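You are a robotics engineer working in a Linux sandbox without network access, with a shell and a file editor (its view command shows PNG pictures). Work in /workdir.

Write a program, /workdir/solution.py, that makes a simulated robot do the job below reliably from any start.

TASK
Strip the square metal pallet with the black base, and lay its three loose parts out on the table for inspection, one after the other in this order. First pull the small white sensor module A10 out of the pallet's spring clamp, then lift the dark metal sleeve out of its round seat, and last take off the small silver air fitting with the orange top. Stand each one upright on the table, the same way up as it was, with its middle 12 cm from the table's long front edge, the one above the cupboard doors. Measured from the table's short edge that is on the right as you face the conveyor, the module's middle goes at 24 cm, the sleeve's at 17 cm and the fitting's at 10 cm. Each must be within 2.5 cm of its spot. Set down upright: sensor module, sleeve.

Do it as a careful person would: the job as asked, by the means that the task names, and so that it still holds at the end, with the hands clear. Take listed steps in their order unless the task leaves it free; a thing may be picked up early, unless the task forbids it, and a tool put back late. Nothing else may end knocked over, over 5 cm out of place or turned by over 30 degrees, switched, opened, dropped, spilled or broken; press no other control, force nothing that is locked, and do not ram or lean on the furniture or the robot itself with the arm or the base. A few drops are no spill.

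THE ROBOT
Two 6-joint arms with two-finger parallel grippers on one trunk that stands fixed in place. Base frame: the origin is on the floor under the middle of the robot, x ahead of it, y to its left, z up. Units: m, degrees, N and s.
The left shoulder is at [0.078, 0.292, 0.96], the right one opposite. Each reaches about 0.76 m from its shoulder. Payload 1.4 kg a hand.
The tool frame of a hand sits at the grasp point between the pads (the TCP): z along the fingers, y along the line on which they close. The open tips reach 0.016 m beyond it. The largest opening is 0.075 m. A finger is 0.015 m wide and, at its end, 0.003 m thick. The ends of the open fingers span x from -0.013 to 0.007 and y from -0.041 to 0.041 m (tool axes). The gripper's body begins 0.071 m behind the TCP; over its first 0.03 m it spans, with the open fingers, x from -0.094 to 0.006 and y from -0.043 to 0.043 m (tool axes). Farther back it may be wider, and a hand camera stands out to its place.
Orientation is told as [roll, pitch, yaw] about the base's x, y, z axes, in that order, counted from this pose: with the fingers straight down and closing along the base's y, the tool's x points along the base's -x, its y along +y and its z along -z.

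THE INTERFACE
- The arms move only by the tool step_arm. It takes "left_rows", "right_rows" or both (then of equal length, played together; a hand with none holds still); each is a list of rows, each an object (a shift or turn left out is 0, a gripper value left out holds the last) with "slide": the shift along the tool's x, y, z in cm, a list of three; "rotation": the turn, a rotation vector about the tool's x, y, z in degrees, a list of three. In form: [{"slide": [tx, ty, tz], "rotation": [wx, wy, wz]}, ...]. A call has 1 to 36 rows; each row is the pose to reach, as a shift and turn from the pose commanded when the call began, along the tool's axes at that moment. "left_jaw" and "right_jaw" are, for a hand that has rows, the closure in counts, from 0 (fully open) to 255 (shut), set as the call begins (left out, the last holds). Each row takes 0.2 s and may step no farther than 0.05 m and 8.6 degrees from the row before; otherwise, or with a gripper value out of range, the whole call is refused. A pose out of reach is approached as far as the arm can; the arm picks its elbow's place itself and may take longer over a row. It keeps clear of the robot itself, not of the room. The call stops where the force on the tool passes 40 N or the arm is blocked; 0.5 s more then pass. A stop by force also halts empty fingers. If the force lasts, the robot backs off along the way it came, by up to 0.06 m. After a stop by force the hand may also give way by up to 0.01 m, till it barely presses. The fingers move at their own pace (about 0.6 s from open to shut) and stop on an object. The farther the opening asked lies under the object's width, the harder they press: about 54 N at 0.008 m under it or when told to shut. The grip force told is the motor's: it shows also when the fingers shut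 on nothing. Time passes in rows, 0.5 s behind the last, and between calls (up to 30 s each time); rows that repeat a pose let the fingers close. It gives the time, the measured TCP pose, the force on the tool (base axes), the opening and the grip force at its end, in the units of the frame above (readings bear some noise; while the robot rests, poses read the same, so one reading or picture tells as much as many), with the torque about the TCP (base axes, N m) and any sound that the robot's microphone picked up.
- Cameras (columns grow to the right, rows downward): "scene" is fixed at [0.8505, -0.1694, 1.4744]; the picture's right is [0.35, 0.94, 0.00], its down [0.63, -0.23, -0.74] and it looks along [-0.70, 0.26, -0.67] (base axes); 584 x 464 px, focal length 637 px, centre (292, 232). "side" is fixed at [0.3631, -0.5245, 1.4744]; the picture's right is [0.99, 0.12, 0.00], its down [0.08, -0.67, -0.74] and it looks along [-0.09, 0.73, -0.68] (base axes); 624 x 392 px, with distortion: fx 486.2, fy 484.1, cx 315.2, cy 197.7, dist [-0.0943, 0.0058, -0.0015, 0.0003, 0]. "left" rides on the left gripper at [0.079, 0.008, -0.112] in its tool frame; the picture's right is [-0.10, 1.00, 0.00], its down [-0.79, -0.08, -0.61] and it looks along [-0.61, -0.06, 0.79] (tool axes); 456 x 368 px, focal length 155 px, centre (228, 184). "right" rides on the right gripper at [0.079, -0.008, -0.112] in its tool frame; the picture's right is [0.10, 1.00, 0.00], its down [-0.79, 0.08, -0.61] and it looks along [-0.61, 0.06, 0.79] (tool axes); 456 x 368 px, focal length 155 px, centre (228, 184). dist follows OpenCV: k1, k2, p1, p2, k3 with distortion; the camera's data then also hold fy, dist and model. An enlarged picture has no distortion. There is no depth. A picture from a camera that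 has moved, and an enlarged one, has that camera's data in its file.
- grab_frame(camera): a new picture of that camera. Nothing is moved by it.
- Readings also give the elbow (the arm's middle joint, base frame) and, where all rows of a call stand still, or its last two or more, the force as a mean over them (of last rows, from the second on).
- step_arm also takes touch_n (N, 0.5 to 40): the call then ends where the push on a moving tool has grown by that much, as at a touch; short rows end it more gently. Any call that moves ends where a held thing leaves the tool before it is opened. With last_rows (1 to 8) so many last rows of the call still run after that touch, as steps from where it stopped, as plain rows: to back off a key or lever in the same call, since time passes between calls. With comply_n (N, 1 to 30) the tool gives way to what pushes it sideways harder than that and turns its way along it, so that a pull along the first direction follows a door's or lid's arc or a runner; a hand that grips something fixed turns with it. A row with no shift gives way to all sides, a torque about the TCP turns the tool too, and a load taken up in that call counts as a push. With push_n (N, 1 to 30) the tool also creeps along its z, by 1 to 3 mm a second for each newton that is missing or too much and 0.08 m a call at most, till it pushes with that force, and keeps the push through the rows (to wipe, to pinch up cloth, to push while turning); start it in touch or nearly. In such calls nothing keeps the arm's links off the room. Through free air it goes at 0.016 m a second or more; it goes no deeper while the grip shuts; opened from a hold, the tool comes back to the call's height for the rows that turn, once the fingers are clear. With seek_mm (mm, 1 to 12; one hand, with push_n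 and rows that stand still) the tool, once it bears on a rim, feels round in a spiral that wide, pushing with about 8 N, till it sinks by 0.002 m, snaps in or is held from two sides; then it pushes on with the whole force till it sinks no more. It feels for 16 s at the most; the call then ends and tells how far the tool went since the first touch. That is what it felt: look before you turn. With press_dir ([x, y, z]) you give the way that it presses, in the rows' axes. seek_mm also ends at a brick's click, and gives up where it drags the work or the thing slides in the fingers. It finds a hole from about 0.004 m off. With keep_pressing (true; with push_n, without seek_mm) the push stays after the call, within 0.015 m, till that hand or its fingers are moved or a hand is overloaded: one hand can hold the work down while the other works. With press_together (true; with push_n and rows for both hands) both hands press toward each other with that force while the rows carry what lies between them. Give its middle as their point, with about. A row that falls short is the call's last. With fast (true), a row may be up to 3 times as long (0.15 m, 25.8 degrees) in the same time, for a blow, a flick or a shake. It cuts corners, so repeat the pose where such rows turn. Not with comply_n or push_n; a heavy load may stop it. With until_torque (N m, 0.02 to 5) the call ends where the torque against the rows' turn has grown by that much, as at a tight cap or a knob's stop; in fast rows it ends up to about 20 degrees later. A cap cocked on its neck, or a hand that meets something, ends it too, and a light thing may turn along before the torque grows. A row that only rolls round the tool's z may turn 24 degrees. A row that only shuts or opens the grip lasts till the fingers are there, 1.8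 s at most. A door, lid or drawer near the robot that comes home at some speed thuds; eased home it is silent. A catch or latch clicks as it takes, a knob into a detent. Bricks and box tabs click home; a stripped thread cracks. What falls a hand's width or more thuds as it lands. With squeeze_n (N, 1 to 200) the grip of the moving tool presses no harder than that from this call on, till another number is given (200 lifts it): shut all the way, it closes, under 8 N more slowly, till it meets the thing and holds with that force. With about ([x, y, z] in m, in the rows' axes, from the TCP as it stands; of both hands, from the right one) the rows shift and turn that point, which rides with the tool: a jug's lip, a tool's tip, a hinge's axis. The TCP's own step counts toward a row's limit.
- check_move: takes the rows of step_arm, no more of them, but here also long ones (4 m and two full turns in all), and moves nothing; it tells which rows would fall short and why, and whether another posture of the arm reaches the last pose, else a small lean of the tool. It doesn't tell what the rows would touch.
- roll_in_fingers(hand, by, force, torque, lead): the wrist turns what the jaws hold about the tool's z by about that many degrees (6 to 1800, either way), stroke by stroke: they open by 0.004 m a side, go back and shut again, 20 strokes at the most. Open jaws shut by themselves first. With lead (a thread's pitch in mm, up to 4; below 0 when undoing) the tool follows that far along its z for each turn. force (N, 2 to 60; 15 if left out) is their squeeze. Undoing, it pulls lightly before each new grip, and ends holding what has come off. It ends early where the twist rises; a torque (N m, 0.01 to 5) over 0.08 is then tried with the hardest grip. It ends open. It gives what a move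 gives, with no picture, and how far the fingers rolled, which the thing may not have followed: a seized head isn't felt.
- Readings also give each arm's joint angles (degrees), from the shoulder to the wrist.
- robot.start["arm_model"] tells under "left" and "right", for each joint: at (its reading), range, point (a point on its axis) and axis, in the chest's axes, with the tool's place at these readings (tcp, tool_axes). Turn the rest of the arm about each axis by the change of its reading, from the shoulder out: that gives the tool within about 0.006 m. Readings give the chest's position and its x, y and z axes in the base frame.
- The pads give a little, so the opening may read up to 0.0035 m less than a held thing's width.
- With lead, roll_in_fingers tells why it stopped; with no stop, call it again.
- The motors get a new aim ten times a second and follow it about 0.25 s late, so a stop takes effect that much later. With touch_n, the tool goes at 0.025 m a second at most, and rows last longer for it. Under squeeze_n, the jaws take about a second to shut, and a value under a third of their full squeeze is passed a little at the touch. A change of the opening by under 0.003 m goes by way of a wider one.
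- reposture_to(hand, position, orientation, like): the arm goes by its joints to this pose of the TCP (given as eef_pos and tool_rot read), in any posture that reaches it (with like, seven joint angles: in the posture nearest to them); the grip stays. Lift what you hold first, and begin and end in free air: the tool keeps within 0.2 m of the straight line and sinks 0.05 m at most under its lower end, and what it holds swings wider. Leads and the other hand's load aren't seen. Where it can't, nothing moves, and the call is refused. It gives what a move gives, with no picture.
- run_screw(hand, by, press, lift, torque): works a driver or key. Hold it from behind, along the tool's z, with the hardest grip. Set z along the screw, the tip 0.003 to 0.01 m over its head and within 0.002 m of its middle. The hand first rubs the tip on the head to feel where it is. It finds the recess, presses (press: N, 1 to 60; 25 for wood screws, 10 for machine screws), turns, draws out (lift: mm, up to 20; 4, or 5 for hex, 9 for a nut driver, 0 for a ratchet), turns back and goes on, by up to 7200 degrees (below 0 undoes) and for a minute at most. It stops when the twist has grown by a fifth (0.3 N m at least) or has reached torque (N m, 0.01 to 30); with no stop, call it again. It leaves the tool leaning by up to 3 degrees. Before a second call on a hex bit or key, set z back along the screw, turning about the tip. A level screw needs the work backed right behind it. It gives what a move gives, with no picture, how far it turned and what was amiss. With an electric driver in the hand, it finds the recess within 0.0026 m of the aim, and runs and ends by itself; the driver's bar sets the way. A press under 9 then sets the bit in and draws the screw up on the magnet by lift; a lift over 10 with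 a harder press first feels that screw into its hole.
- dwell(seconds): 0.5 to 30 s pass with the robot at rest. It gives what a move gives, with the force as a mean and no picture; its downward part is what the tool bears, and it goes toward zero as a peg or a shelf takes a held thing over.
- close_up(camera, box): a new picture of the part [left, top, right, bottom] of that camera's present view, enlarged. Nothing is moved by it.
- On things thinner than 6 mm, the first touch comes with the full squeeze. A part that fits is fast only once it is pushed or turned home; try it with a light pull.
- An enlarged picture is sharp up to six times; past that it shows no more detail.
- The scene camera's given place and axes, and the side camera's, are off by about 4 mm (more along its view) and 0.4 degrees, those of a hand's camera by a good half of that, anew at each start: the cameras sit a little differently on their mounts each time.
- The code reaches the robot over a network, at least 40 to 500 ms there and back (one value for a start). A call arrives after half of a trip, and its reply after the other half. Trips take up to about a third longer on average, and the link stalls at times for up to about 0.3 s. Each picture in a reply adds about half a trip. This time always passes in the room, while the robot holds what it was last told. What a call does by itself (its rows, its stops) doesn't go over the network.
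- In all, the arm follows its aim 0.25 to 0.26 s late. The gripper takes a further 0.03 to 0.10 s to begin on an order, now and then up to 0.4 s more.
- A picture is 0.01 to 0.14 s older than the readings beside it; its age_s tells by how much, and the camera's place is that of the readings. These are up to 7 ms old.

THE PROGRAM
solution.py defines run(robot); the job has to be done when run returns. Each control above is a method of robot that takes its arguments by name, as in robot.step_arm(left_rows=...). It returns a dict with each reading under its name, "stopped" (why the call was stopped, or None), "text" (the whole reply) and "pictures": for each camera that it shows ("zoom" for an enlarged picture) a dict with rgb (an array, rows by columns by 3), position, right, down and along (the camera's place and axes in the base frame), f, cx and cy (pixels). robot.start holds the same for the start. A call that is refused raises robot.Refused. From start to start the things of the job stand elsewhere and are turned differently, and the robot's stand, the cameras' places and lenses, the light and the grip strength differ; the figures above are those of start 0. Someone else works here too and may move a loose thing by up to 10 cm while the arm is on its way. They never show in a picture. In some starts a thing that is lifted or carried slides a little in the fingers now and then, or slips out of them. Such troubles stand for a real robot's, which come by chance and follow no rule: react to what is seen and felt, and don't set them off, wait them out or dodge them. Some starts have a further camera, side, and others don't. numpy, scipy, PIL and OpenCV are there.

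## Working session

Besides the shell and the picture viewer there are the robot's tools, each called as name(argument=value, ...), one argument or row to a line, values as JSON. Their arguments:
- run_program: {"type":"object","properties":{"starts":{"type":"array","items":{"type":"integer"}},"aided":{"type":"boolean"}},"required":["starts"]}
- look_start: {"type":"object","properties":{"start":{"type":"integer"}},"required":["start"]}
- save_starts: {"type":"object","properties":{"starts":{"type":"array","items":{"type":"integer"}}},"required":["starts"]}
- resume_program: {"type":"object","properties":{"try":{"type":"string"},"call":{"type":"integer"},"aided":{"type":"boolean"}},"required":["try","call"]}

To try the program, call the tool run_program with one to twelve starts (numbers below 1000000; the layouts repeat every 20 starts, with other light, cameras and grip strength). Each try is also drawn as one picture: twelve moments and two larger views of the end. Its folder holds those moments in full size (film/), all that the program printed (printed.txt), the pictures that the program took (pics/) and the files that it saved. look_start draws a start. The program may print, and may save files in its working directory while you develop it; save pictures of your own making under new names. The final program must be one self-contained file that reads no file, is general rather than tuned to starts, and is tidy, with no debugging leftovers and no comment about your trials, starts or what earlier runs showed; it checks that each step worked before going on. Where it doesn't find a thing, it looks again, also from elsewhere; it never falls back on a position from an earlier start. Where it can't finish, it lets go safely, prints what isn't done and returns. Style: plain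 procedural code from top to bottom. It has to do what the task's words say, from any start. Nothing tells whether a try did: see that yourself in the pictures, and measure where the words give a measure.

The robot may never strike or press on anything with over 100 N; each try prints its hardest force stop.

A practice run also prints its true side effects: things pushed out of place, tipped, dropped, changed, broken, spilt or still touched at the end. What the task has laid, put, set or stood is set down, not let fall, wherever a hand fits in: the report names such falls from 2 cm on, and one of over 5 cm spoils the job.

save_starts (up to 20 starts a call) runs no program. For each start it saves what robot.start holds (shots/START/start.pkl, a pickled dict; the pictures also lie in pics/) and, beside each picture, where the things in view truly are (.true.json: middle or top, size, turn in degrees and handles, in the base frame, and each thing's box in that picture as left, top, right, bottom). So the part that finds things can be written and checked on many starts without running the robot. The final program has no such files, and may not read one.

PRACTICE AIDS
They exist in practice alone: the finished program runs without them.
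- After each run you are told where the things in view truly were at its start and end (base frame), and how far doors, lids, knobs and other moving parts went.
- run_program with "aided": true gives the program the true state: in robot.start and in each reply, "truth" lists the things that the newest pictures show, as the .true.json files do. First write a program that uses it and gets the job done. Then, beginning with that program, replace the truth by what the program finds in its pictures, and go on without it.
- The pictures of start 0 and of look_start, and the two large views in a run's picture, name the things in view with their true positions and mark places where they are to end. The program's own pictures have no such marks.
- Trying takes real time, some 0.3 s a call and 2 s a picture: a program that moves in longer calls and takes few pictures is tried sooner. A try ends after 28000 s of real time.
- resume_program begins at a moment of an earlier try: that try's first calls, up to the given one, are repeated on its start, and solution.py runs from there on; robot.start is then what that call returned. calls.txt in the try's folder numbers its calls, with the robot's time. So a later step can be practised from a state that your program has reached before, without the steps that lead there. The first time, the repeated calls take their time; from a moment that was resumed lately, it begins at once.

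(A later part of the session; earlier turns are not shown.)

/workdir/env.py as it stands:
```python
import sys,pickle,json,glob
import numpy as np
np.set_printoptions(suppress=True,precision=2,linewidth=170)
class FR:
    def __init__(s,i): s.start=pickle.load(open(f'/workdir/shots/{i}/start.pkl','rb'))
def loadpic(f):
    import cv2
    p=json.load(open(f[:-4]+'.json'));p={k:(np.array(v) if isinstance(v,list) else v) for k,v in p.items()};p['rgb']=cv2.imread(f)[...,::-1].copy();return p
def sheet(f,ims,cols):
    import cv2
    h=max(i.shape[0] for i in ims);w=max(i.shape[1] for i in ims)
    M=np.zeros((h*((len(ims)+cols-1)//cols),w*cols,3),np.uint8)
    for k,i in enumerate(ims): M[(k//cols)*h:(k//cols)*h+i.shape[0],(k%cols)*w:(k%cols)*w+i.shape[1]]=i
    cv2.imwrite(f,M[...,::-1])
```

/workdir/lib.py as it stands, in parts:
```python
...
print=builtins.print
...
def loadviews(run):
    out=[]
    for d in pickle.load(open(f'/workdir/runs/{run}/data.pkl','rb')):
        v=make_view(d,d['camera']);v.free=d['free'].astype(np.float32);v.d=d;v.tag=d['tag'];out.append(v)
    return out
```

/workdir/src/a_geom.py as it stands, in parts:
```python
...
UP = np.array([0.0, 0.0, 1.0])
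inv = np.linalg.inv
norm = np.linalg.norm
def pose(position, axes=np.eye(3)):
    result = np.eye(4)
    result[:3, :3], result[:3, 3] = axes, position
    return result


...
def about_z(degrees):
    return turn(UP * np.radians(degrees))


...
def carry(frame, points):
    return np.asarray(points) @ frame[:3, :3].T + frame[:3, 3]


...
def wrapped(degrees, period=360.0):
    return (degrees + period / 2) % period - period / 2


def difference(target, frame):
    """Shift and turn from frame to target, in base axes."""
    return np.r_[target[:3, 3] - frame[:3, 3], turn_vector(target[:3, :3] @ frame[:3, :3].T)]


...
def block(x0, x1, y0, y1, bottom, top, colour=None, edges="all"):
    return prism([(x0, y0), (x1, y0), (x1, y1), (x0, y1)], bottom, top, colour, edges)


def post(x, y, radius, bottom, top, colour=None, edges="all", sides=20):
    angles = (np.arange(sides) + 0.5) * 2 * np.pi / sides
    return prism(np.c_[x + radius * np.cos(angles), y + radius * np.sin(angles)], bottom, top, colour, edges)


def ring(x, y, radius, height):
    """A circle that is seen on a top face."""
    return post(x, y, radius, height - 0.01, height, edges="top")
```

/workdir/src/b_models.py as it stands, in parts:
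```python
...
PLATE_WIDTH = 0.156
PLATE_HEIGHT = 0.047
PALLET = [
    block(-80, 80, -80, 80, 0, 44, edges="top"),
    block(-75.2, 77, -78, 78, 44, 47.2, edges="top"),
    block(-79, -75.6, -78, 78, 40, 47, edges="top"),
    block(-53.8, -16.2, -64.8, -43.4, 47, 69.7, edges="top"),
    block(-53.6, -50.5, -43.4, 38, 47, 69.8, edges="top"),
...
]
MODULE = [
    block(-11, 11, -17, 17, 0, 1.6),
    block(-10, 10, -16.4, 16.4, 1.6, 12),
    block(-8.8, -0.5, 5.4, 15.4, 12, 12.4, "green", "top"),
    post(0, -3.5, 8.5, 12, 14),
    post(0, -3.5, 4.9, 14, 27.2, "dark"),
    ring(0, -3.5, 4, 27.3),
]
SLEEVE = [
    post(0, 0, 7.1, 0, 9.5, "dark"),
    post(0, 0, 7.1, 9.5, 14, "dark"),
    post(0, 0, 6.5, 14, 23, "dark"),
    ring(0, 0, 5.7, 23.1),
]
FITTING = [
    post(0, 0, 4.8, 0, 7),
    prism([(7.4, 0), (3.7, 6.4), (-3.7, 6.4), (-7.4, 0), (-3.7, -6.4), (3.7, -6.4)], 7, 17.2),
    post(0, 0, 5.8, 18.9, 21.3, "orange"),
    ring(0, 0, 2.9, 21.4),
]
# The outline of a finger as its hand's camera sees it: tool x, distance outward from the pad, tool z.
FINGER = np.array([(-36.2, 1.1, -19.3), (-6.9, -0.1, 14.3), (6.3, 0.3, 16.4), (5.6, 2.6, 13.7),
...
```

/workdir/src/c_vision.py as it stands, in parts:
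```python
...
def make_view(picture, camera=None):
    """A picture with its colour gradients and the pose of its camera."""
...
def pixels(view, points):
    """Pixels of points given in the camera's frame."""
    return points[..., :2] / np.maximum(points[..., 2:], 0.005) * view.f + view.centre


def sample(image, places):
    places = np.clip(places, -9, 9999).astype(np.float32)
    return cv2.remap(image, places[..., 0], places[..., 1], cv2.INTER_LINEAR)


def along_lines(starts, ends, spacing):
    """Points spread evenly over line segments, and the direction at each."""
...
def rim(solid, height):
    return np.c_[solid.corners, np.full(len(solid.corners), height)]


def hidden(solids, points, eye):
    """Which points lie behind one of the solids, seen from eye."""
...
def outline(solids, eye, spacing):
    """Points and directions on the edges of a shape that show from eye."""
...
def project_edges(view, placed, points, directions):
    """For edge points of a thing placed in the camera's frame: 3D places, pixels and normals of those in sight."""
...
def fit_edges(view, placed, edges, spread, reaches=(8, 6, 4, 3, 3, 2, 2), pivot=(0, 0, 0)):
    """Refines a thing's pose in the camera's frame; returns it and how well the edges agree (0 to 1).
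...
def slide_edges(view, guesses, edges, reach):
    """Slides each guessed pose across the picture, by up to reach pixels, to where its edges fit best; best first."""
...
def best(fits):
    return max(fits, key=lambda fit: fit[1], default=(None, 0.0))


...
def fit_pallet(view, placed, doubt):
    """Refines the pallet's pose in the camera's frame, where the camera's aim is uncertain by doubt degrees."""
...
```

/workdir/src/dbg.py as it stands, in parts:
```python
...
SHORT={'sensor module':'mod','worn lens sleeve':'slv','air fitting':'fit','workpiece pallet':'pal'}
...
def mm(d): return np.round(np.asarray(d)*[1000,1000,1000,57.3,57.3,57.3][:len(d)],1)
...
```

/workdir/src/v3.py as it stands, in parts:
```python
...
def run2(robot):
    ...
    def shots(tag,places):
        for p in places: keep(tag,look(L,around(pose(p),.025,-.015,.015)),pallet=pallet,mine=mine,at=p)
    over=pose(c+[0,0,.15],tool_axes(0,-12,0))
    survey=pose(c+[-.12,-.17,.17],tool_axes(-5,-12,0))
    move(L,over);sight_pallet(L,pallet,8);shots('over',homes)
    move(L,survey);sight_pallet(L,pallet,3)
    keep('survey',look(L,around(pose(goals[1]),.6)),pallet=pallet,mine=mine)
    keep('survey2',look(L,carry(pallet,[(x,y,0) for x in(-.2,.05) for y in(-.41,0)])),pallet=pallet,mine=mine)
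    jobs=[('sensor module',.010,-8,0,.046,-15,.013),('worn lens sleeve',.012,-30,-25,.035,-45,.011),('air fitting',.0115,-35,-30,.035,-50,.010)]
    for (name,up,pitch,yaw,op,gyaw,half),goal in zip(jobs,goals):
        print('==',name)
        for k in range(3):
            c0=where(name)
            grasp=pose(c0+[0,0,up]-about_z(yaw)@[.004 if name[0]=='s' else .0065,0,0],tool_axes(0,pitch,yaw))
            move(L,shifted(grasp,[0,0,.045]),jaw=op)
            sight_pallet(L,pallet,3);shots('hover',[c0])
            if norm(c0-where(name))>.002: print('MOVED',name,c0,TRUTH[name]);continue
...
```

```bash
cd /workdir && python - <<'EOF'
s=open('src/b_models.py').read()
i=s.index('MODULE = [');j=s.index('# The outline of a finger')
s=s[:i]+'''MODULE = [
    block(-11, 11, -17, 17, 0, 1.6),
    block(-10, 10.2, -16.2, 16.3, 1.6, 12.1),
    post(0, -3.4, 8.1, 12.1, 13.7),
    post(0, -3.4, 5, 13.7, 27, "dark"),
    ring(0, -3.4, 4.1, 27.1),
    block(-8.8, -0.4, 5.6, 15.3, 12.1, 12.5, "green", "top"),
]
SLEEVE = [
    post(0, 0, 7.2, 9.8, 14.3, "brown"),
    post(0, 0, 6.9, 14.3, 23, "dark"),
    ring(0, 0, 6.05, 23.2),
    post(0, 0, 7.2, 0, 9.8, "dark"),
]
FITTING = [
    post(0, 0, 4.9, 0, 7),
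    post(0, 0, 7.2, 7, 17.3, sides=6),
    post(0, 0, 5.8, 19.3, 21.4, "orange"),
    ring(0, 0, 2.9, 21.5),
]
'''+s[j:]
open('src/b_models.py','w').write(s)
s=open('src/a_geom.py').read()
s=s.replace("angles = (np.arange(sides) + 0.5) * 2 * np.pi / sides","angles = np.arange(sides) * 2 * np.pi / sides")
open('src/a_geom.py','w').write(s)
EOF
cat > src/f_parts.py <<'EOF'


# ---------------------------------------------------------------- finding the parts

def make_parts():
    """The parts in the order of the job; from_edge is the distance of each one's spot from the table's right edge."""
    return [
        SimpleNamespace(name="sensor module", shape=MODULE, from_edge=0.24, period=360, frame=None),
        SimpleNamespace(name="sleeve", shape=SLEEVE, from_edge=0.17, period=15, frame=None),
        SimpleNamespace(name="air fitting", shape=FITTING, from_edge=0.10, period=60, frame=None),
    ]


def ground(pallet, point):
    """The height of the surface on which a part stands at this point."""
    x, y, _ = carry(inv(pallet), point)
    if -0.05 < x < -0.018 and abs(y) < 0.038:
        return pallet[2, 3] + NEST_HEIGHT
    return pallet[2, 3] + (PLATE_HEIGHT if max(abs(x), abs(y)) < 0.08 else 0)


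def likeness(colours, name):
    """How much of the named colour these logarithmic colours have; 1 is plenty."""
    red, green, blue = np.moveaxis(colours, -1, 0)
    return {"green": (green - red) / 0.25,
            "brown": (red - green - 0.03) / 0.12,
            "orange": np.minimum(red - green - 0.2, green - blue - 0.05) / 0.25,
            "dark": -colours.mean(-1) / 0.22}[name]


def colour_match(view, part, frame):
    """How well the picture has the part's colours where they belong (0 to 1)."""
    placed = inv(view.camera) @ frame
    around = pixels(view, carry(placed, 1.6 * np.vstack([rim(solid, 0) for solid in part.shape])))
    light = np.median(sample(view.smooth, around[None]).mean(-1))
    matches = []
    for solid in (solid for solid in part.shape if solid.colour):
        top = rim(solid, solid.top)
        points = np.vstack([0.75 * top + 0.25 * top.mean(0), rim(solid, (solid.top + solid.bottom) / 2)])
        places = pixels(view, carry(placed, points[~hidden(part.shape, points, inv(placed)[:3, 3])]))
        if len(places):
            matches.append(np.mean(np.clip(likeness(sample(view.smooth, places[None]) - light, solid.colour), 0, 1)))
    return float(np.mean(matches)) if matches else 0.0


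def fit_part(view, part, guesses, pallet, reach, doubt=0.0002):
    """The part's pose within reach (m) of one of the guesses, and how sure it is; its height is known within doubt."""
    eye, local = view.camera[:3, 3], inv(pallet) @ guesses[0]

    def edges(source):
        points, directions = outline(part.shape, source, 0.001)
        shown = ~hidden(PALLET, carry(local, points) + 0.0005 * UP, carry(inv(pallet), eye))
        return points[shown], directions[shown]

    fits, span = [], reach * view.f / norm(guesses[0][:3, 3] - eye)
    for placed in slide_edges(view, [inv(view.camera) @ guess for guess in guesses], edges, min(span, 80))[:6]:
        frame = view.camera @ placed
        frame[:3, 3] = eye + (frame[:3, 3] - eye) * (guesses[0][2, 3] - eye[2]) / (frame[2, 3] - eye[2])
        local = inv(pallet) @ frame
        placed, quality = fit_edges(view, inv(view.camera) @ frame, edges, [0.01, 0.01, doubt, 0.01, 0.01, 10], (4, 3, 3, 2, 2))
        fits.append((view.camera @ placed, quality * (0.4 + 0.6 * colour_match(view, part, view.camera @ placed))))
    return best(fits)


def turned_guesses(part, point, mark=(0, 0, 0)):
    """The part in each of its turns about the upright, with mark (in its own frame) at point."""
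    return [pose(point, about_z(yaw)) @ pose(-np.array(mark)) for yaw in range(0, part.period, 15)]


def search_part(view, part, pallet, near, radius):
    """The part's likeliest poses within radius of near, going by its most telling colour, and how sure each is."""
    solid = [solid for solid in part.shape if solid.colour][-1]
    mark = rim(solid, solid.top).mean(0)
    eye = view.camera[:3, 3]
    scale = view.f / norm(near - eye)
    marks = cv2.GaussianBlur(likeness(view.smooth, solid.colour), (0, 0), 0.002 * scale)
    marks = cv2.morphologyEx(marks, cv2.MORPH_TOPHAT, np.ones((int(0.025 * scale),) * 2))
    rows, columns = np.nonzero((marks == cv2.dilate(marks, np.ones((int(0.012 * scale) | 1,) * 2))) & (marks * view.free > 0.5))
    fits = []
    for index in np.argsort(-marks[rows, columns]):
        ray = view.camera[:3, :3] @ np.r_[([columns[index], rows[index]] - view.centre) / view.f, 1]
        for level in pallet[2, 3] + np.array([NEST_HEIGHT, PLATE_HEIGHT, 0]):
            point = eye + ray * (level + mark[2] - eye[2]) / min(ray[2], -1e-6)
            if len(fits) < 12 and norm((point - near)[:2]) < radius and abs(ground(pallet, point) - level) < 0.001:
                fits.append(fit_part(view, part, turned_guesses(part, point, mark), pallet, 0.008))
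    return sorted(fits, key=lambda fit: -fit[1])
EOF
sed -i 's/^PLATE_HEIGHT = 0.047$/PLATE_HEIGHT = 0.0472\nNEST_HEIGHT = 0.0593/' src/b_models.py
cat > t11.py <<'EOF'
from lib import *
import time
names=list(SHORT)[:3];half=[.013,.011,.010];parts=make_parts()
def shrink(v,s):
    d=v.d;w=make_view(dict(rgb=cv2.resize(d['rgb'],None,fx=s,fy=s,interpolation=cv2.INTER_AREA),f=d['f']*s,cx=d['cx']*s,cy=d['cy']*s),v.camera);w.free=cv2.resize(v.free,w.rgb.shape[1::-1]);return w
R={}
for s in map(int,sys.argv[1:]):
    V=loadviews(f'007_start{s}');cnt={};np_=0
    for v in V:
        P=v.d['pallet']
        tf=lambda k:pose(carry(v.d['mine'],v.d['truth'][names[k]]['centre'])-UP*half[k],v.d['mine'][:3,:3]@about_z(v.d['truth'][names[k]]['yaw']+90))
        if v.tag=='pallet':
            pl,q=fit_pallet(v,inv(v.camera)@P,4);cam=P@inv(pl);last=v;last.camera=cam
        if v.tag=='survey2' or (v.tag in('over','empty') and v.tag not in cnt):
            w=v if v.tag=='survey2' else last;w.camera=cam;line=f'{s} {v.tag}'
            for k in range(3):
                t=time.time();F=search_part(w,parts[k],P,P[:3,3]+([0,0,0] if w is last else [-.05,-.15,0]),.2)
                good=[f[1] for f in F if f[0] is not None and norm(f[0][:3,3]-tf(k)[:3,3])<.005];bad=[f[1] for f in F if f[0] is not None and norm(f[0][:3,3]-tf(k)[:3,3])>=.005]
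                line+=f' | {max(good,default=0):.2f}/{max(bad,default=0):.2f} n{len(F)} {time.time()-t:.1f}s'
            print(line)
        if v.tag not in('over','hover','end','empty'): continue
        k=cnt[v.tag]=cnt.get(v.tag,-1)+1;v.camera=cam;w=shrink(v,.6)
        at=v.d['at'].copy();at[2]=ground(P,at);row=[]
        for j in range(3):
            fr,q=fit_part(w,parts[j],turned_guesses(parts[j],at+[.003,-.003,0]),P,.012);row.append(q)
            if j==k:
                d=mm(difference(fr,tf(k)));d[5]=wrapped(d[5],parts[k].period);fz=fit_part(w,parts[j],[fr],P,.004,.01)[0][2,3]-at[2]
        R.setdefault((k,v.tag),[]).append([*row,d[0],d[1],d[5],fz*1000])
for key in sorted(R):
    r=np.array(R[key]);print(key,'min',r[:,:3].min(0),'max',r[:,:3].max(0),*(['d',r[:,3:].mean(0).round(1),r[:,3:].std(0).round(1)] if key[1]!='empty' else []))
EOF
python t11.py 17 18 19 20 > o1.txt & python t11.py 21 22 23 26 > o2.txt; wait; cat o1.txt o2.txt
```

```text
Traceback (most recent call last):
  File "/workdir/t11.py", line 17, in <module>
    t=time.time();F=search_part(w,parts[k],P,P[:3,3]+([0,0,0] if w is last else [-.05,-.15,0]),.2)
                    ~~~~~~~~~~~^^^^^^^^^^^^^^^^^^^^^^^^^^^^^^^^^^^^^^^^^^^^^^^^^^^^^^^^^^^^^^^^^^^
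  File "/workdir/src/f_parts.py", line 85, in search_part
    fits.append(fit_part(view, part, turned_guesses(part, point, mark), pallet, 0.008))
                ~~~~~~~~^^^^^^^^^^^^^^^^^^^^^^^^^^^^^^^^^^^^^^^^^^^^^^^^^^^^^^^^^^^^^^
  File "/workdir/src/f_parts.py", line 56, in fit_part
    for placed in slide_edges(view, [inv(view.camera) @ guess for guess in guesses], edges, min(span, 80))[:6]:
                  ~~~~~~~~~~~^^^^^^^^^^^^^^^^^^^^^^^^^^^^^^^^^^^^^^^^^^^^^^^^^^^^^^^^^^^^^^^^^^^^^^^^^^^^^
  File "/workdir/src/c_vision.py", line 140, in slide_edges
    spots, places, normals = project_edges(view, placed, *edges(inv(placed)[:3, 3]))
                             ~~~~~~~~~~~~~^^^^^^^^^^^^^^^^^^^^^^^^^^^^^^^^^^^^^^^^^^
  File "/workdir/src/c_vision.py", line 83, in project_edges
    seen &= sample(view.free, places[None])[0] > 0.99
            ~~~~~~^^^^^^^^^^^^^^^^^^^^^^^^^
  File "/workdir/src/c_vision.py", line 28, in sample
    return cv2.remap(image, places[..., 0], places[..., 1], cv2.INTER_LINEAR)
           ~~~~~~~~~^^^^^^^^^^^^^^^^^^^^^^^^^^^^^^^^^^^^^^^^^^^^^^^^^^^^^^^^^
cv2.error: OpenCV(4.12.0) /io/opencv/modules/imgproc/src/imgwarp.cpp:1703: error: (-215:Assertion failed) !_map1.empty() in function 'remap'

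Traceback (most recent call last):
  File "/workdir/t11.py", line 17, in <module>
    t=time.time();F=search_part(w,parts[k],P,P[:3,3]+([0,0,0] if w is last else [-.05,-.15,0]),.2)
                    ~~~~~~~~~~~^^^^^^^^^^^^^^^^^^^^^^^^^^^^^^^^^^^^^^^^^^^^^^^^^^^^^^^^^^^^^^^^^^^
  File "/workdir/src/f_parts.py", line 85, in search_part
    fits.append(fit_part(view, part, turned_guesses(part, point, mark), pallet, 0.008))
                ~~~~~~~~^^^^^^^^^^^^^^^^^^^^^^^^^^^^^^^^^^^^^^^^^^^^^^^^^^^^^^^^^^^^^^
  File "/workdir/src/f_parts.py", line 56, in fit_part
    for placed in slide_edges(view, [inv(view.camera) @ guess for guess in guesses], edges, min(span, 80))[:6]:
                  ~~~~~~~~~~~^^^^^^^^^^^^^^^^^^^^^^^^^^^^^^^^^^^^^^^^^^^^^^^^^^^^^^^^^^^^^^^^^^^^^^^^^^^^^
  File "/workdir/src/c_vision.py", line 140, in slide_edges
    spots, places, normals = project_edges(view, placed, *edges(inv(placed)[:3, 3]))
                             ~~~~~~~~~~~~~^^^^^^^^^^^^^^^^^^^^^^^^^^^^^^^^^^^^^^^^^^
  File "/workdir/src/c_vision.py", line 83, in project_edges
    seen &= sample(view.free, places[None])[0] > 0.99
            ~~~~~~^^^^^^^^^^^^^^^^^^^^^^^^^
  File "/workdir/src/c_vision.py", line 28, in sample
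    return cv2.remap(image, places[..., 0], places[..., 1], cv2.INTER_LINEAR)
           ~~~~~~~~~^^^^^^^^^^^^^^^^^^^^^^^^^^^^^^^^^^^^^^^^^^^^^^^^^^^^^^^^^
cv2.error: OpenCV(4.12.0) /io/opencv/modules/imgproc/src/imgwarp.cpp:1703: error: (-215:Assertion failed) !_map1.empty() in function 'remap'
```

```bash
cd /workdir && python - <<'EOF'
s=open('src/c_vision.py').read()
s=s.replace('''def sample(image, places):
''','''def sample(image, places):
    if not places.size:
        return np.zeros(places.shape[:-1] + image.shape[2:])
''')
open('src/c_vision.py','w').write(s)
s=open('src/f_parts.py').read()
s=s.replace('''        fits.append((view.camera @ placed, quality * (0.4 + 0.6 * colour_match(view, part, view.camera @ placed))))
''','''        source = inv(placed)[:3, 3]
        shown = len(project_edges(view, placed, *edges(source))[0]) / len(outline(part.shape, source, 0.001)[0])
        frame = view.camera @ placed
        fits.append((frame, quality * min(shown / 0.7, 1) * (0.3 + 0.7 * colour_match(view, part, frame))))
''')
open('src/f_parts.py','w').write(s)
EOF
python t11.py 17 18 19 20 > o1.txt 2>&1 & python t11.py 21 22 23 26 > o2.txt 2>&1; wait; cat o1.txt o2.txt
```

```text
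17 over | 0.36/0.25 n10 3.8s | 0.25/0.21 n12 1.1s | 0.37/0.15 n11 1.3s
17 survey2 | 0.26/0.00 n1 0.4s | 0.00/0.17 n12 0.9s | 0.00/0.00 n0 0.0s
17 survey2 | 0.29/0.17 n4 1.8s | 0.46/0.24 n12 1.1s | 0.39/0.09 n2 0.3s
17 empty | 0.34/0.28 n12 5.5s | 0.00/0.17 n12 1.2s | 0.00/0.14 n12 1.7s
18 over | 0.44/0.24 n10 3.8s | 0.24/0.19 n12 0.9s | 0.53/0.14 n11 1.4s
18 survey2 | 0.29/0.20 n5 1.9s | 0.00/0.20 n12 1.1s | 0.00/0.07 n1 0.2s
18 survey2 | 0.29/0.19 n3 1.2s | 0.50/0.25 n12 1.2s | 0.41/0.07 n2 0.3s
18 empty | 0.32/0.26 n12 3.8s | 0.00/0.16 n12 0.9s | 0.00/0.15 n8 1.0s
19 over | 0.35/0.28 n12 4.0s | 0.29/0.17 n12 0.9s | 0.51/0.15 n12 1.7s
19 survey2 | 0.25/0.24 n5 1.7s | 0.00/0.18 n12 0.8s | 0.00/0.05 n1 0.1s
19 survey2 | 0.25/0.18 n3 1.0s | 0.43/0.20 n12 0.8s | 0.38/0.07 n2 0.3s
19 empty | 0.31/0.26 n12 4.3s | 0.00/0.15 n12 0.9s | 0.00/0.15 n11 1.5s
20 over | 0.34/0.25 n12 5.2s | 0.32/0.18 n12 1.2s | 0.54/0.12 n9 1.2s
20 survey2 | 0.25/0.00 n1 0.5s | 0.18/0.18 n12 1.1s | 0.00/0.00 n0 0.0s
20 survey2 | 0.00/0.21 n3 1.0s | 0.42/0.21 n12 0.9s | 0.37/0.11 n2 0.2s
20 empty | 0.33/0.25 n11 3.4s | 0.00/0.15 n12 0.8s | 0.00/0.12 n8 0.9s
(0, 'empty') min [0.07 0.04 0.04] max [0.07 0.05 0.04]
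(0, 'end') min [0.33 0.19 0.08] max [0.36 0.21 0.1 ] d [ 0.4  0.4 -0.1 -1.4] [0.1 0.4 0.1 0.1]
(0, 'hover') min [0.4  0.17 0.07] max [0.44 0.18 0.08] d [-0.2  0.1  0.  -0. ] [0.  0.  0.2 0.4]
(0, 'over') min [0.3  0.16 0.09] max [0.42 0.19 0.1 ] d [-0.   0.  -0.4  0.6] [0.1 0.1 0.5 0.8]
(1, 'empty') min [0.04 0.05 0.04] max [0.05 0.07 0.05]
(1, 'end') min [0.08 0.43 0.1 ] max [0.1  0.48 0.11] d [ 0.3  0.7 -5.4  6.3] [0.2 0.3 1.  0.1]
(1, 'hover') min [0.11 0.24 0.08] max [0.13 0.34 0.09] d [-0.1  0.  -1.9  4.3] [0.6 0.4 1.7 1.7]
(1, 'over') min [0.1  0.36 0.09] max [0.11 0.38 0.1 ] d [ 0.2 -0.3  0.7  3. ] [0.1 0.1 2.  0.5]
(2, 'empty') min [0.06 0.07 0.05] max [0.09 0.08 0.06]
(2, 'end') min [0.09 0.17 0.46] max [0.1  0.19 0.49] d [ 0.2  1.  -2.2 -1.9] [0.3 0.3 0.8 0.7]
(2, 'hover') min [0.07 0.13 0.5 ] max [0.1  0.26 0.55] d [-0.5  0.1 -0.6  0.9] [0.2 0.2 0.4 0.5]
(2, 'over') min [0.09 0.12 0.39] max [0.11 0.21 0.51] d [-0.4 -0.3  0.2  3.9] [0.1 0.1 0.5 1.2]
21 over | 0.35/0.25 n12 5.5s | 0.36/0.20 n12 1.1s | 0.52/0.12 n12 1.8s
21 survey2 | 0.27/0.00 n1 0.4s | 0.00/0.19 n12 0.9s | 0.00/0.00 n0 0.0s
21 survey2 | 0.25/0.16 n4 1.6s | 0.44/0.23 n12 1.1s | 0.36/0.05 n2 0.2s
21 empty | 0.29/0.26 n12 4.3s | 0.00/0.15 n12 1.1s | 0.00/0.12 n8 1.1s
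22 over | 0.34/0.26 n12 4.1s | 0.26/0.17 n12 0.9s | 0.51/0.13 n9 1.1s
22 survey2 | 0.00/0.00 n0 0.0s | 0.00/0.18 n12 1.1s | 0.00/0.00 n0 0.0s
22 survey2 | 0.00/0.17 n2 0.7s | 0.44/0.20 n12 1.0s | 0.36/0.07 n2 0.3s
22 empty | 0.29/0.26 n12 4.0s | 0.00/0.15 n12 0.9s | 0.00/0.13 n10 1.2s
23 over | 0.37/0.25 n12 4.2s | 0.29/0.18 n12 0.9s | 0.54/0.12 n12 1.5s
23 survey2 | 0.27/0.00 n1 0.3s | 0.00/0.17 n12 0.8s | 0.00/0.00 n0 0.0s
23 survey2 | 0.00/0.17 n3 1.0s | 0.43/0.22 n12 1.0s | 0.35/0.07 n2 0.2s
23 empty | 0.35/0.29 n12 3.8s | 0.00/0.15 n12 0.9s | 0.00/0.13 n12 1.5s
26 over | 0.37/0.25 n12 4.7s | 0.24/0.19 n12 0.9s | 0.53/0.15 n12 1.6s
26 survey2 | 0.25/0.00 n1 0.4s | 0.00/0.24 n12 1.0s | 0.00/0.06 n1 0.1s
26 survey2 | 0.28/0.25 n4 1.3s | 0.51/0.23 n12 0.9s | 0.38/0.09 n2 0.2s
26 empty | 0.10/0.23 n11 3.6s | 0.00/0.14 n12 0.9s | 0.00/0.14 n8 1.0s
(0, 'empty') min [0.06 0.05 0.04] max [0.07 0.05 0.04]
(0, 'end') min [0.32 0.18 0.09] max [0.36 0.2  0.1 ] d [ 0.2  0.6 -0.1 -1.2] [0.1 0.3 0.1 0.3]
(0, 'hover') min [0.39 0.16 0.07] max [0.44 0.17 0.09] d [-0.3  0.1 -0.1  0.2] [0.  0.  0.  0.4]
(0, 'over') min [0.3  0.17 0.09] max [0.39 0.17 0.1 ] d [-0.1  0.  -0.7  0.8] [0.1 0.1 0.5 0.7]
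(1, 'empty') min [0.04 0.06 0.03] max [0.05 0.06 0.04]
(1, 'end') min [0.09 0.43 0.09] max [0.09 0.48 0.1 ] d [ 0.8  0.7 -0.8  6.3] [0.2 0.3 6.4 0.2]
(1, 'hover') min [0.1  0.28 0.08] max [0.12 0.34 0.09] d [ 0.2 -0.2  1.5  3.4] [0.2 0.4 5.6 1.3]
(1, 'over') min [0.1  0.38 0.09] max [0.1  0.41 0.09] d [ 0.2 -0.3 -1.4  3.1] [0.1 0.  1.7 0.1]
(2, 'empty') min [0.06 0.05 0.05] max [0.1  0.1  0.06]
(2, 'end') min [0.09 0.15 0.45] max [0.1  0.19 0.47] d [ 0.1  1.  -2.7 -2.3] [0.2 0.3 1.2 1.7]
(2, 'hover') min [0.07 0.2  0.5 ] max [0.1  0.25 0.52] d [-0.5  0.2 -0.4  0.8] [0.  0.1 0.6 0.2]
(2, 'over') min [0.08 0.14 0.46] max [0.1  0.16 0.5 ] d [-0.4 -0.3  0.2  4.1] [0.1 0.1 0.6 0.6]
```

```bash
cd /workdir && cat > t12.py <<'EOF'
from lib import *
S=pickle.load(open('partviews.pkl','rb'))
MODULE.append(block(-2,4,-15,-12.5,12.1,14,'blue','top'))
MODULE.append(block(1,9,5,15,12.1,12.2,'white','none'))
for k,shape in enumerate([MODULE,SLEEVE,FITTING]):
    R={}
    for d,fr in S[k]:
        if d['tag']=='held': continue
        v=make_view(d,d['camera']);pl=inv(v.camera)@fr
        pl=fit_edges(v,pl,lambda e:outline(shape,e,.001),[.001,.001,1e-6,.01,.01,1],(4,3,2,2))[0]
        around = pixels(v, carry(pl, 1.6 * np.vstack([rim(solid, 0) for solid in shape])))
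        A=sample(v.smooth, around[None])[0];light=np.median(A.mean(-1))
        for j,so in enumerate(shape):
            top=rim(so,so.top);P=np.vstack([.6*top+.4*top.mean(0),rim(so,(so.top+so.bottom)/2)]);P=P[~hidden(shape,P,inv(pl)[:3,3])]
            if not len(P): continue
            c=sample(v.smooth,pixels(v,carry(pl,P))[None])[0]
            R.setdefault((j,so.colour),[]).append(np.median(np.c_[c[:,0]-c[:,1],c[:,1]-c[:,2],c.mean(1)-light],0))
        c=np.median(A,0);R.setdefault((9,d['tag']),[]).append([c[0]-c[1],c[1]-c[2],light])
    for key in sorted(R,key=str):
        r=np.array(R[key]);print(k,key,np.percentile(r,[0,50,100],axis=0).T.round(2).tolist())
EOF
python t12.py
```

```text
0 (0, None) [[-0.04, 0.02, 0.06], [0.14, 0.22, 0.25], [-0.33, -0.1, 0.09]]
0 (1, None) [[-0.01, 0.01, 0.02], [0.05, 0.1, 0.21], [-0.35, 0.09, 0.21]]
0 (2, None) [[-0.01, 0.02, 0.03], [0.06, 0.1, 0.14], [-0.27, -0.08, 0.12]]
0 (3, 'dark') [[-0.07, -0.04, -0.02], [-0.04, -0.01, 0.05], [-0.6, -0.53, -0.46]]
0 (4, None) [[-0.05, -0.02, -0.0], [0.0, 0.02, 0.04], [-0.62, -0.55, -0.44]]
0 (5, 'green') [[-0.11, -0.05, -0.01], [0.17, 0.21, 0.27], [-0.15, -0.02, 0.17]]
0 (6, 'blue') [[-0.09, -0.02, 0.0], [-0.04, 0.01, 0.06], [-0.17, -0.05, 0.09]]
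0 (7, 'white') [[-0.01, 0.02, 0.04], [0.02, 0.04, 0.08], [0.27, 0.53, 0.59]]
0 (9, 'end') [[0.0, 0.02, 0.03], [0.12, 0.13, 0.16], [4.75, 4.79, 4.9]]
0 (9, 'hover') [[-0.03, 0.0, 0.03], [0.19, 0.23, 0.25], [4.79, 4.83, 4.89]]
0 (9, 'over') [[-0.03, -0.01, 0.02], [0.14, 0.18, 0.2], [4.77, 4.87, 4.95]]
1 (0, 'brown') [[0.17, 0.2, 0.22], [0.15, 0.17, 0.19], [-0.35, -0.17, -0.1]]
1 (1, 'dark') [[-0.02, 0.01, 0.03], [0.11, 0.13, 0.15], [-0.6, -0.34, -0.13]]
1 (2, None) [[-0.02, 0.02, 0.04], [0.14, 0.16, 0.18], [-0.63, -0.34, 0.13]]
1 (3, 'dark') [[-0.02, 0.01, 0.02], [0.12, 0.14, 0.16], [-0.48, -0.29, -0.24]]
1 (9, 'end') [[-0.02, 0.01, 0.02], [0.12, 0.13, 0.14], [4.78, 4.8, 4.82]]
1 (9, 'hover') [[0.03, 0.06, 0.08], [0.26, 0.27, 0.28], [4.42, 4.5, 4.56]]
1 (9, 'over') [[0.03, 0.05, 0.06], [0.23, 0.26, 0.27], [4.53, 4.6, 4.65]]
2 (0, None) [[0.01, 0.11, 0.15], [0.07, 0.46, 0.53], [-0.22, -0.06, 0.28]]
2 (1, None) [[0.01, 0.06, 0.1], [0.23, 0.27, 0.31], [-0.61, -0.1, -0.02]]
2 (2, 'orange') [[0.58, 0.63, 0.65], [0.52, 0.63, 0.67], [-0.17, 0.18, 0.29]]
2 (3, None) [[0.36, 0.72, 0.74], [0.19, 0.59, 0.63], [-0.52, -0.18, -0.08]]
2 (9, 'end') [[0.02, 0.05, 0.06], [0.17, 0.19, 0.21], [4.64, 4.68, 4.77]]
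2 (9, 'hover') [[0.02, 0.08, 0.11], [0.1, 0.29, 0.31], [4.45, 4.55, 4.92]]
2 (9, 'over') [[0.07, 0.09, 0.11], [0.24, 0.25, 0.26], [4.51, 4.61, 4.63]]
```

```bash
cd /workdir && python - <<'EOF'
s=open('src/b_models.py').read()
s=s.replace('block(-10, 10.2, -16.2, 16.3, 1.6, 12.1),','block(-10, 10.2, -16.2, 16.3, 1.6, 12.1, "white"),')
s=s.replace('# The outline of a finger','''# Logarithms of red over green and of green over blue, their tolerance, and whether it is lighter or darker than its ground.
COLOURS = {"white": (0.01, 0.07, 0.17, 1), "dark": (0.0, 0.1, 0.17, -1), "brown": (0.21, 0.17, 0.1, 0),
           "green": (-0.35, 0.45, 0.3, 0), "orange": (0.65, 0.6, 0.3, 0)}
# The outline of a finger''')
open('src/b_models.py','w').write(s)
s=open('src/f_parts.py').read()
i=s.index('def likeness');j=s.index('def fit_part')
s=s[:i]+'''def likeness(colours, name, ground_light):
    """How like the named colour these logarithmic colours are (0 to 1)."""
    red, green, blue = np.moveaxis(colours, -1, 0)
    redness, yellowness, tolerance, lighter = COLOURS[name]
    hue = np.exp(-(np.hypot(red - green - redness, green - blue - yellowness) / tolerance) ** 4)
    return hue * np.clip(lighter * (colours.mean(-1) - ground_light) / 0.2, 0, 1) if lighter else hue


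def colour_match(view, part, placed):
    """How well the picture has the part's colours where they belong (0 to 1)."""
    around = pixels(view, carry(placed, 1.6 * np.vstack([rim(solid, 0) for solid in part.shape])))
    light = np.median(sample(view.smooth, around[None]).mean(-1))
    match = 1.0
    for solid in (solid for solid in part.shape if solid.colour):
        top = rim(solid, solid.top)
        edge = along_lines(top, np.roll(top, -1, 0), 0.002)[0]
        points = np.vstack([0.8 * edge + 0.2 * top.mean(0), edge - UP * (solid.top - solid.bottom) / 2])
        places = pixels(view, carry(placed, points[~hidden(part.shape, points, inv(placed)[:3, 3])]))
        if len(places) > 2:
            match *= min(0.3 + 2 * np.mean(likeness(sample(view.smooth, places[None]), solid.colour, light)), 1)
    return match


'''+s[j:]
s=s.replace('''        frame = view.camera @ placed
        fits.append((frame, quality * min(shown / 0.7, 1) * (0.3 + 0.7 * colour_match(view, part, frame))))
''','''        fits.append((view.camera @ placed, quality * min(shown / 0.7, 1) * colour_match(view, part, placed)))
''')
s=s.replace('''    solid = [solid for solid in part.shape if solid.colour][-1]
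    mark = rim(solid, solid.top).mean(0)
''','''    solid = next(solid for solid in part.shape if solid.colour == part.colour)
    mark = rim(solid, (solid.top + solid.bottom) / 2).mean(0)
''')
s=s.replace('''    marks = cv2.GaussianBlur(likeness(view.smooth, solid.colour), (0, 0), 0.002 * scale)
    marks = cv2.morphologyEx(marks, cv2.MORPH_TOPHAT, np.ones((int(0.025 * scale),) * 2))
    rows, columns = np.nonzero((marks == cv2.dilate(marks, np.ones((int(0.012 * scale) | 1,) * 2))) & (marks * view.free > 0.5))
''','''    marks = likeness(view.smooth, part.colour, 0) * view.free
    marks = cv2.GaussianBlur(marks, (0, 0), 0.003 * scale) - 2 * cv2.GaussianBlur(marks, (0, 0), 0.015 * scale)
    rows, columns = np.nonzero((marks == cv2.dilate(marks, np.ones((int(0.015 * scale) | 1,) * 2))) & (marks > 0.03))
''')
s=s.replace('period=360,','period=360, colour="green",').replace('period=15,','period=15, colour="brown",').replace('period=60,','period=60, colour="orange",')
s=s.replace("turned_guesses(part, point, mark), pallet, 0.008)","turned_guesses(part, point, mark), pallet, 0.012)")
open('src/f_parts.py','w').write(s)
EOF
python t11.py 17 18 19 20 > o1.txt 2>&1 & python t11.py 21 22 23 26 > o2.txt 2>&1; wait; cat o1.txt; head -16 o2.txt
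```

```text
17 over | 0.50/0.16 n7 3.0s | 0.07/0.05 n11 0.9s | 0.45/0.00 n2 0.2s
17 survey2 | 0.18/0.09 n3 1.4s | 0.08/0.00 n2 0.2s | 0.00/0.00 n0 0.0s
17 survey2 | 0.19/0.04 n2 1.0s | 0.45/0.07 n5 0.5s | 0.41/0.00 n1 0.2s
17 empty | 0.46/0.14 n5 2.4s | 0.00/0.13 n12 1.2s | 0.00/0.00 n0 0.0s
18 over | 0.56/0.13 n7 2.5s | 0.00/0.09 n12 0.9s | 0.53/0.00 n2 0.3s
18 survey2 | 0.27/0.10 n3 1.7s | 0.00/0.04 n2 0.3s | 0.00/0.00 n0 0.0s
18 survey2 | 0.21/0.03 n3 1.2s | 0.46/0.06 n3 0.2s | 0.43/0.00 n1 0.1s
18 empty | 0.43/0.12 n6 2.1s | 0.00/0.06 n11 0.8s | 0.00/0.00 n0 0.0s
19 over | 0.51/0.10 n7 2.5s | 0.05/0.04 n12 0.9s | 0.53/0.00 n2 0.2s
19 survey2 | 0.16/0.10 n3 1.1s | 0.00/0.01 n1 0.1s | 0.00/0.00 n0 0.0s
19 survey2 | 0.18/0.05 n2 0.8s | 0.23/0.09 n3 0.3s | 0.40/0.00 n1 0.2s
19 empty | 0.41/0.15 n6 2.1s | 0.00/0.12 n9 0.9s | 0.00/0.00 n0 0.0s
20 over | 0.48/0.12 n4 1.5s | 0.41/0.08 n12 0.9s | 0.54/0.00 n2 0.2s
20 survey2 | 0.14/0.03 n2 0.7s | 0.05/0.03 n2 0.2s | 0.00/0.00 n0 0.0s
20 survey2 | 0.14/0.07 n2 0.9s | 0.34/0.09 n5 0.5s | 0.39/0.00 n1 0.1s
20 empty | 0.41/0.15 n6 2.0s | 0.00/0.12 n9 0.7s | 0.00/0.00 n0 0.0s
(0, 'empty') min [0.01 0.01 0.04] max [0.01 0.02 0.04]
(0, 'end') min [0.44 0.03 0.08] max [0.46 0.04 0.1 ] d [ 0.4  0.4 -0.1 -1.4] [0.1 0.4 0.1 0.1]
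(0, 'hover') min [0.48 0.03 0.07] max [0.54 0.03 0.08] d [-0.2  0.1  0.  -0. ] [0.  0.  0.2 0.4]
(0, 'over') min [0.36 0.03 0.09] max [0.53 0.03 0.1 ] d [-0.   0.  -0.4  0.6] [0.1 0.1 0.5 0.8]
(1, 'empty') min [0.   0.   0.04] max [0.01 0.01 0.05]
(1, 'end') min [0.05 0.46 0.1 ] max [0.05 0.51 0.11] d [ 0.3  0.7 -5.4  6.3] [0.2 0.3 1.  0.1]
(1, 'hover') min [0.03 0.28 0.08] max [0.04 0.4  0.09] d [-0.1  0.  -1.9  4.3] [0.6 0.4 1.7 1.7]
(1, 'over') min [0.02 0.4  0.09] max [0.03 0.42 0.1 ] d [ 0.2 -0.3  0.7  3. ] [0.1 0.1 2.  0.5]
(2, 'empty') min [0.01 0.01 0.05] max [0.06 0.01 0.06]
(2, 'end') min [0.01 0.06 0.47] max [0.01 0.07 0.5 ] d [ 0.2  1.  -2.9 -1.8] [0.3 0.3 1.1 0.7]
(2, 'hover') min [0.01 0.02 0.5 ] max [0.03 0.06 0.55] d [-0.5  0.1 -0.7  0.9] [0.2 0.2 0.3 0.5]
(2, 'over') min [0.03 0.02 0.46] max [0.07 0.09 0.52] d [-0.4 -0.3  0.2  3.9] [0.1 0.1 0.5 1.2]
21 over | 0.48/0.16 n6 2.4s | 0.43/0.05 n12 0.9s | 0.52/0.00 n2 0.2s
21 survey2 | 0.19/0.10 n3 1.0s | 0.00/0.08 n2 0.2s | 0.00/0.00 n0 0.0s
21 survey2 | 0.19/0.04 n2 0.7s | 0.38/0.07 n5 0.4s | 0.40/0.00 n1 0.2s
21 empty | 0.36/0.14 n6 2.2s | 0.00/0.09 n12 0.9s | 0.00/0.00 n0 0.0s
22 over | 0.48/0.11 n8 2.8s | 0.17/0.13 n12 0.9s | 0.51/0.00 n2 0.2s
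22 survey2 | 0.14/0.05 n2 0.8s | 0.07/0.02 n2 0.2s | 0.00/0.00 n0 0.0s
22 survey2 | 0.14/0.05 n2 1.0s | 0.33/0.07 n3 0.3s | 0.39/0.00 n1 0.1s
22 empty | 0.35/0.12 n6 2.6s | 0.00/0.05 n12 1.1s | 0.00/0.00 n0 0.0s
23 over | 0.51/0.11 n7 2.5s | 0.05/0.05 n9 0.7s | 0.55/0.00 n2 0.2s
23 survey2 | 0.21/0.03 n2 0.7s | 0.00/0.01 n1 0.1s | 0.00/0.00 n0 0.0s
23 survey2 | 0.18/0.06 n2 0.9s | 0.00/0.05 n2 0.2s | 0.38/0.00 n1 0.2s
23 empty | 0.47/0.15 n7 2.7s | 0.00/0.05 n11 1.0s | 0.00/0.00 n0 0.0s
26 over | 0.50/0.12 n7 2.8s | 0.40/0.06 n12 1.0s | 0.54/0.00 n2 0.2s
26 survey2 | 0.19/0.07 n2 0.7s | 0.00/0.10 n2 0.2s | 0.00/0.00 n0 0.0s
26 survey2 | 0.22/0.06 n3 1.0s | 0.39/0.05 n3 0.2s | 0.41/0.00 n1 0.1s
26 empty | 0.08/0.14 n6 2.0s | 0.00/0.09 n7 0.5s | 0.00/0.00 n0 0.0s
```

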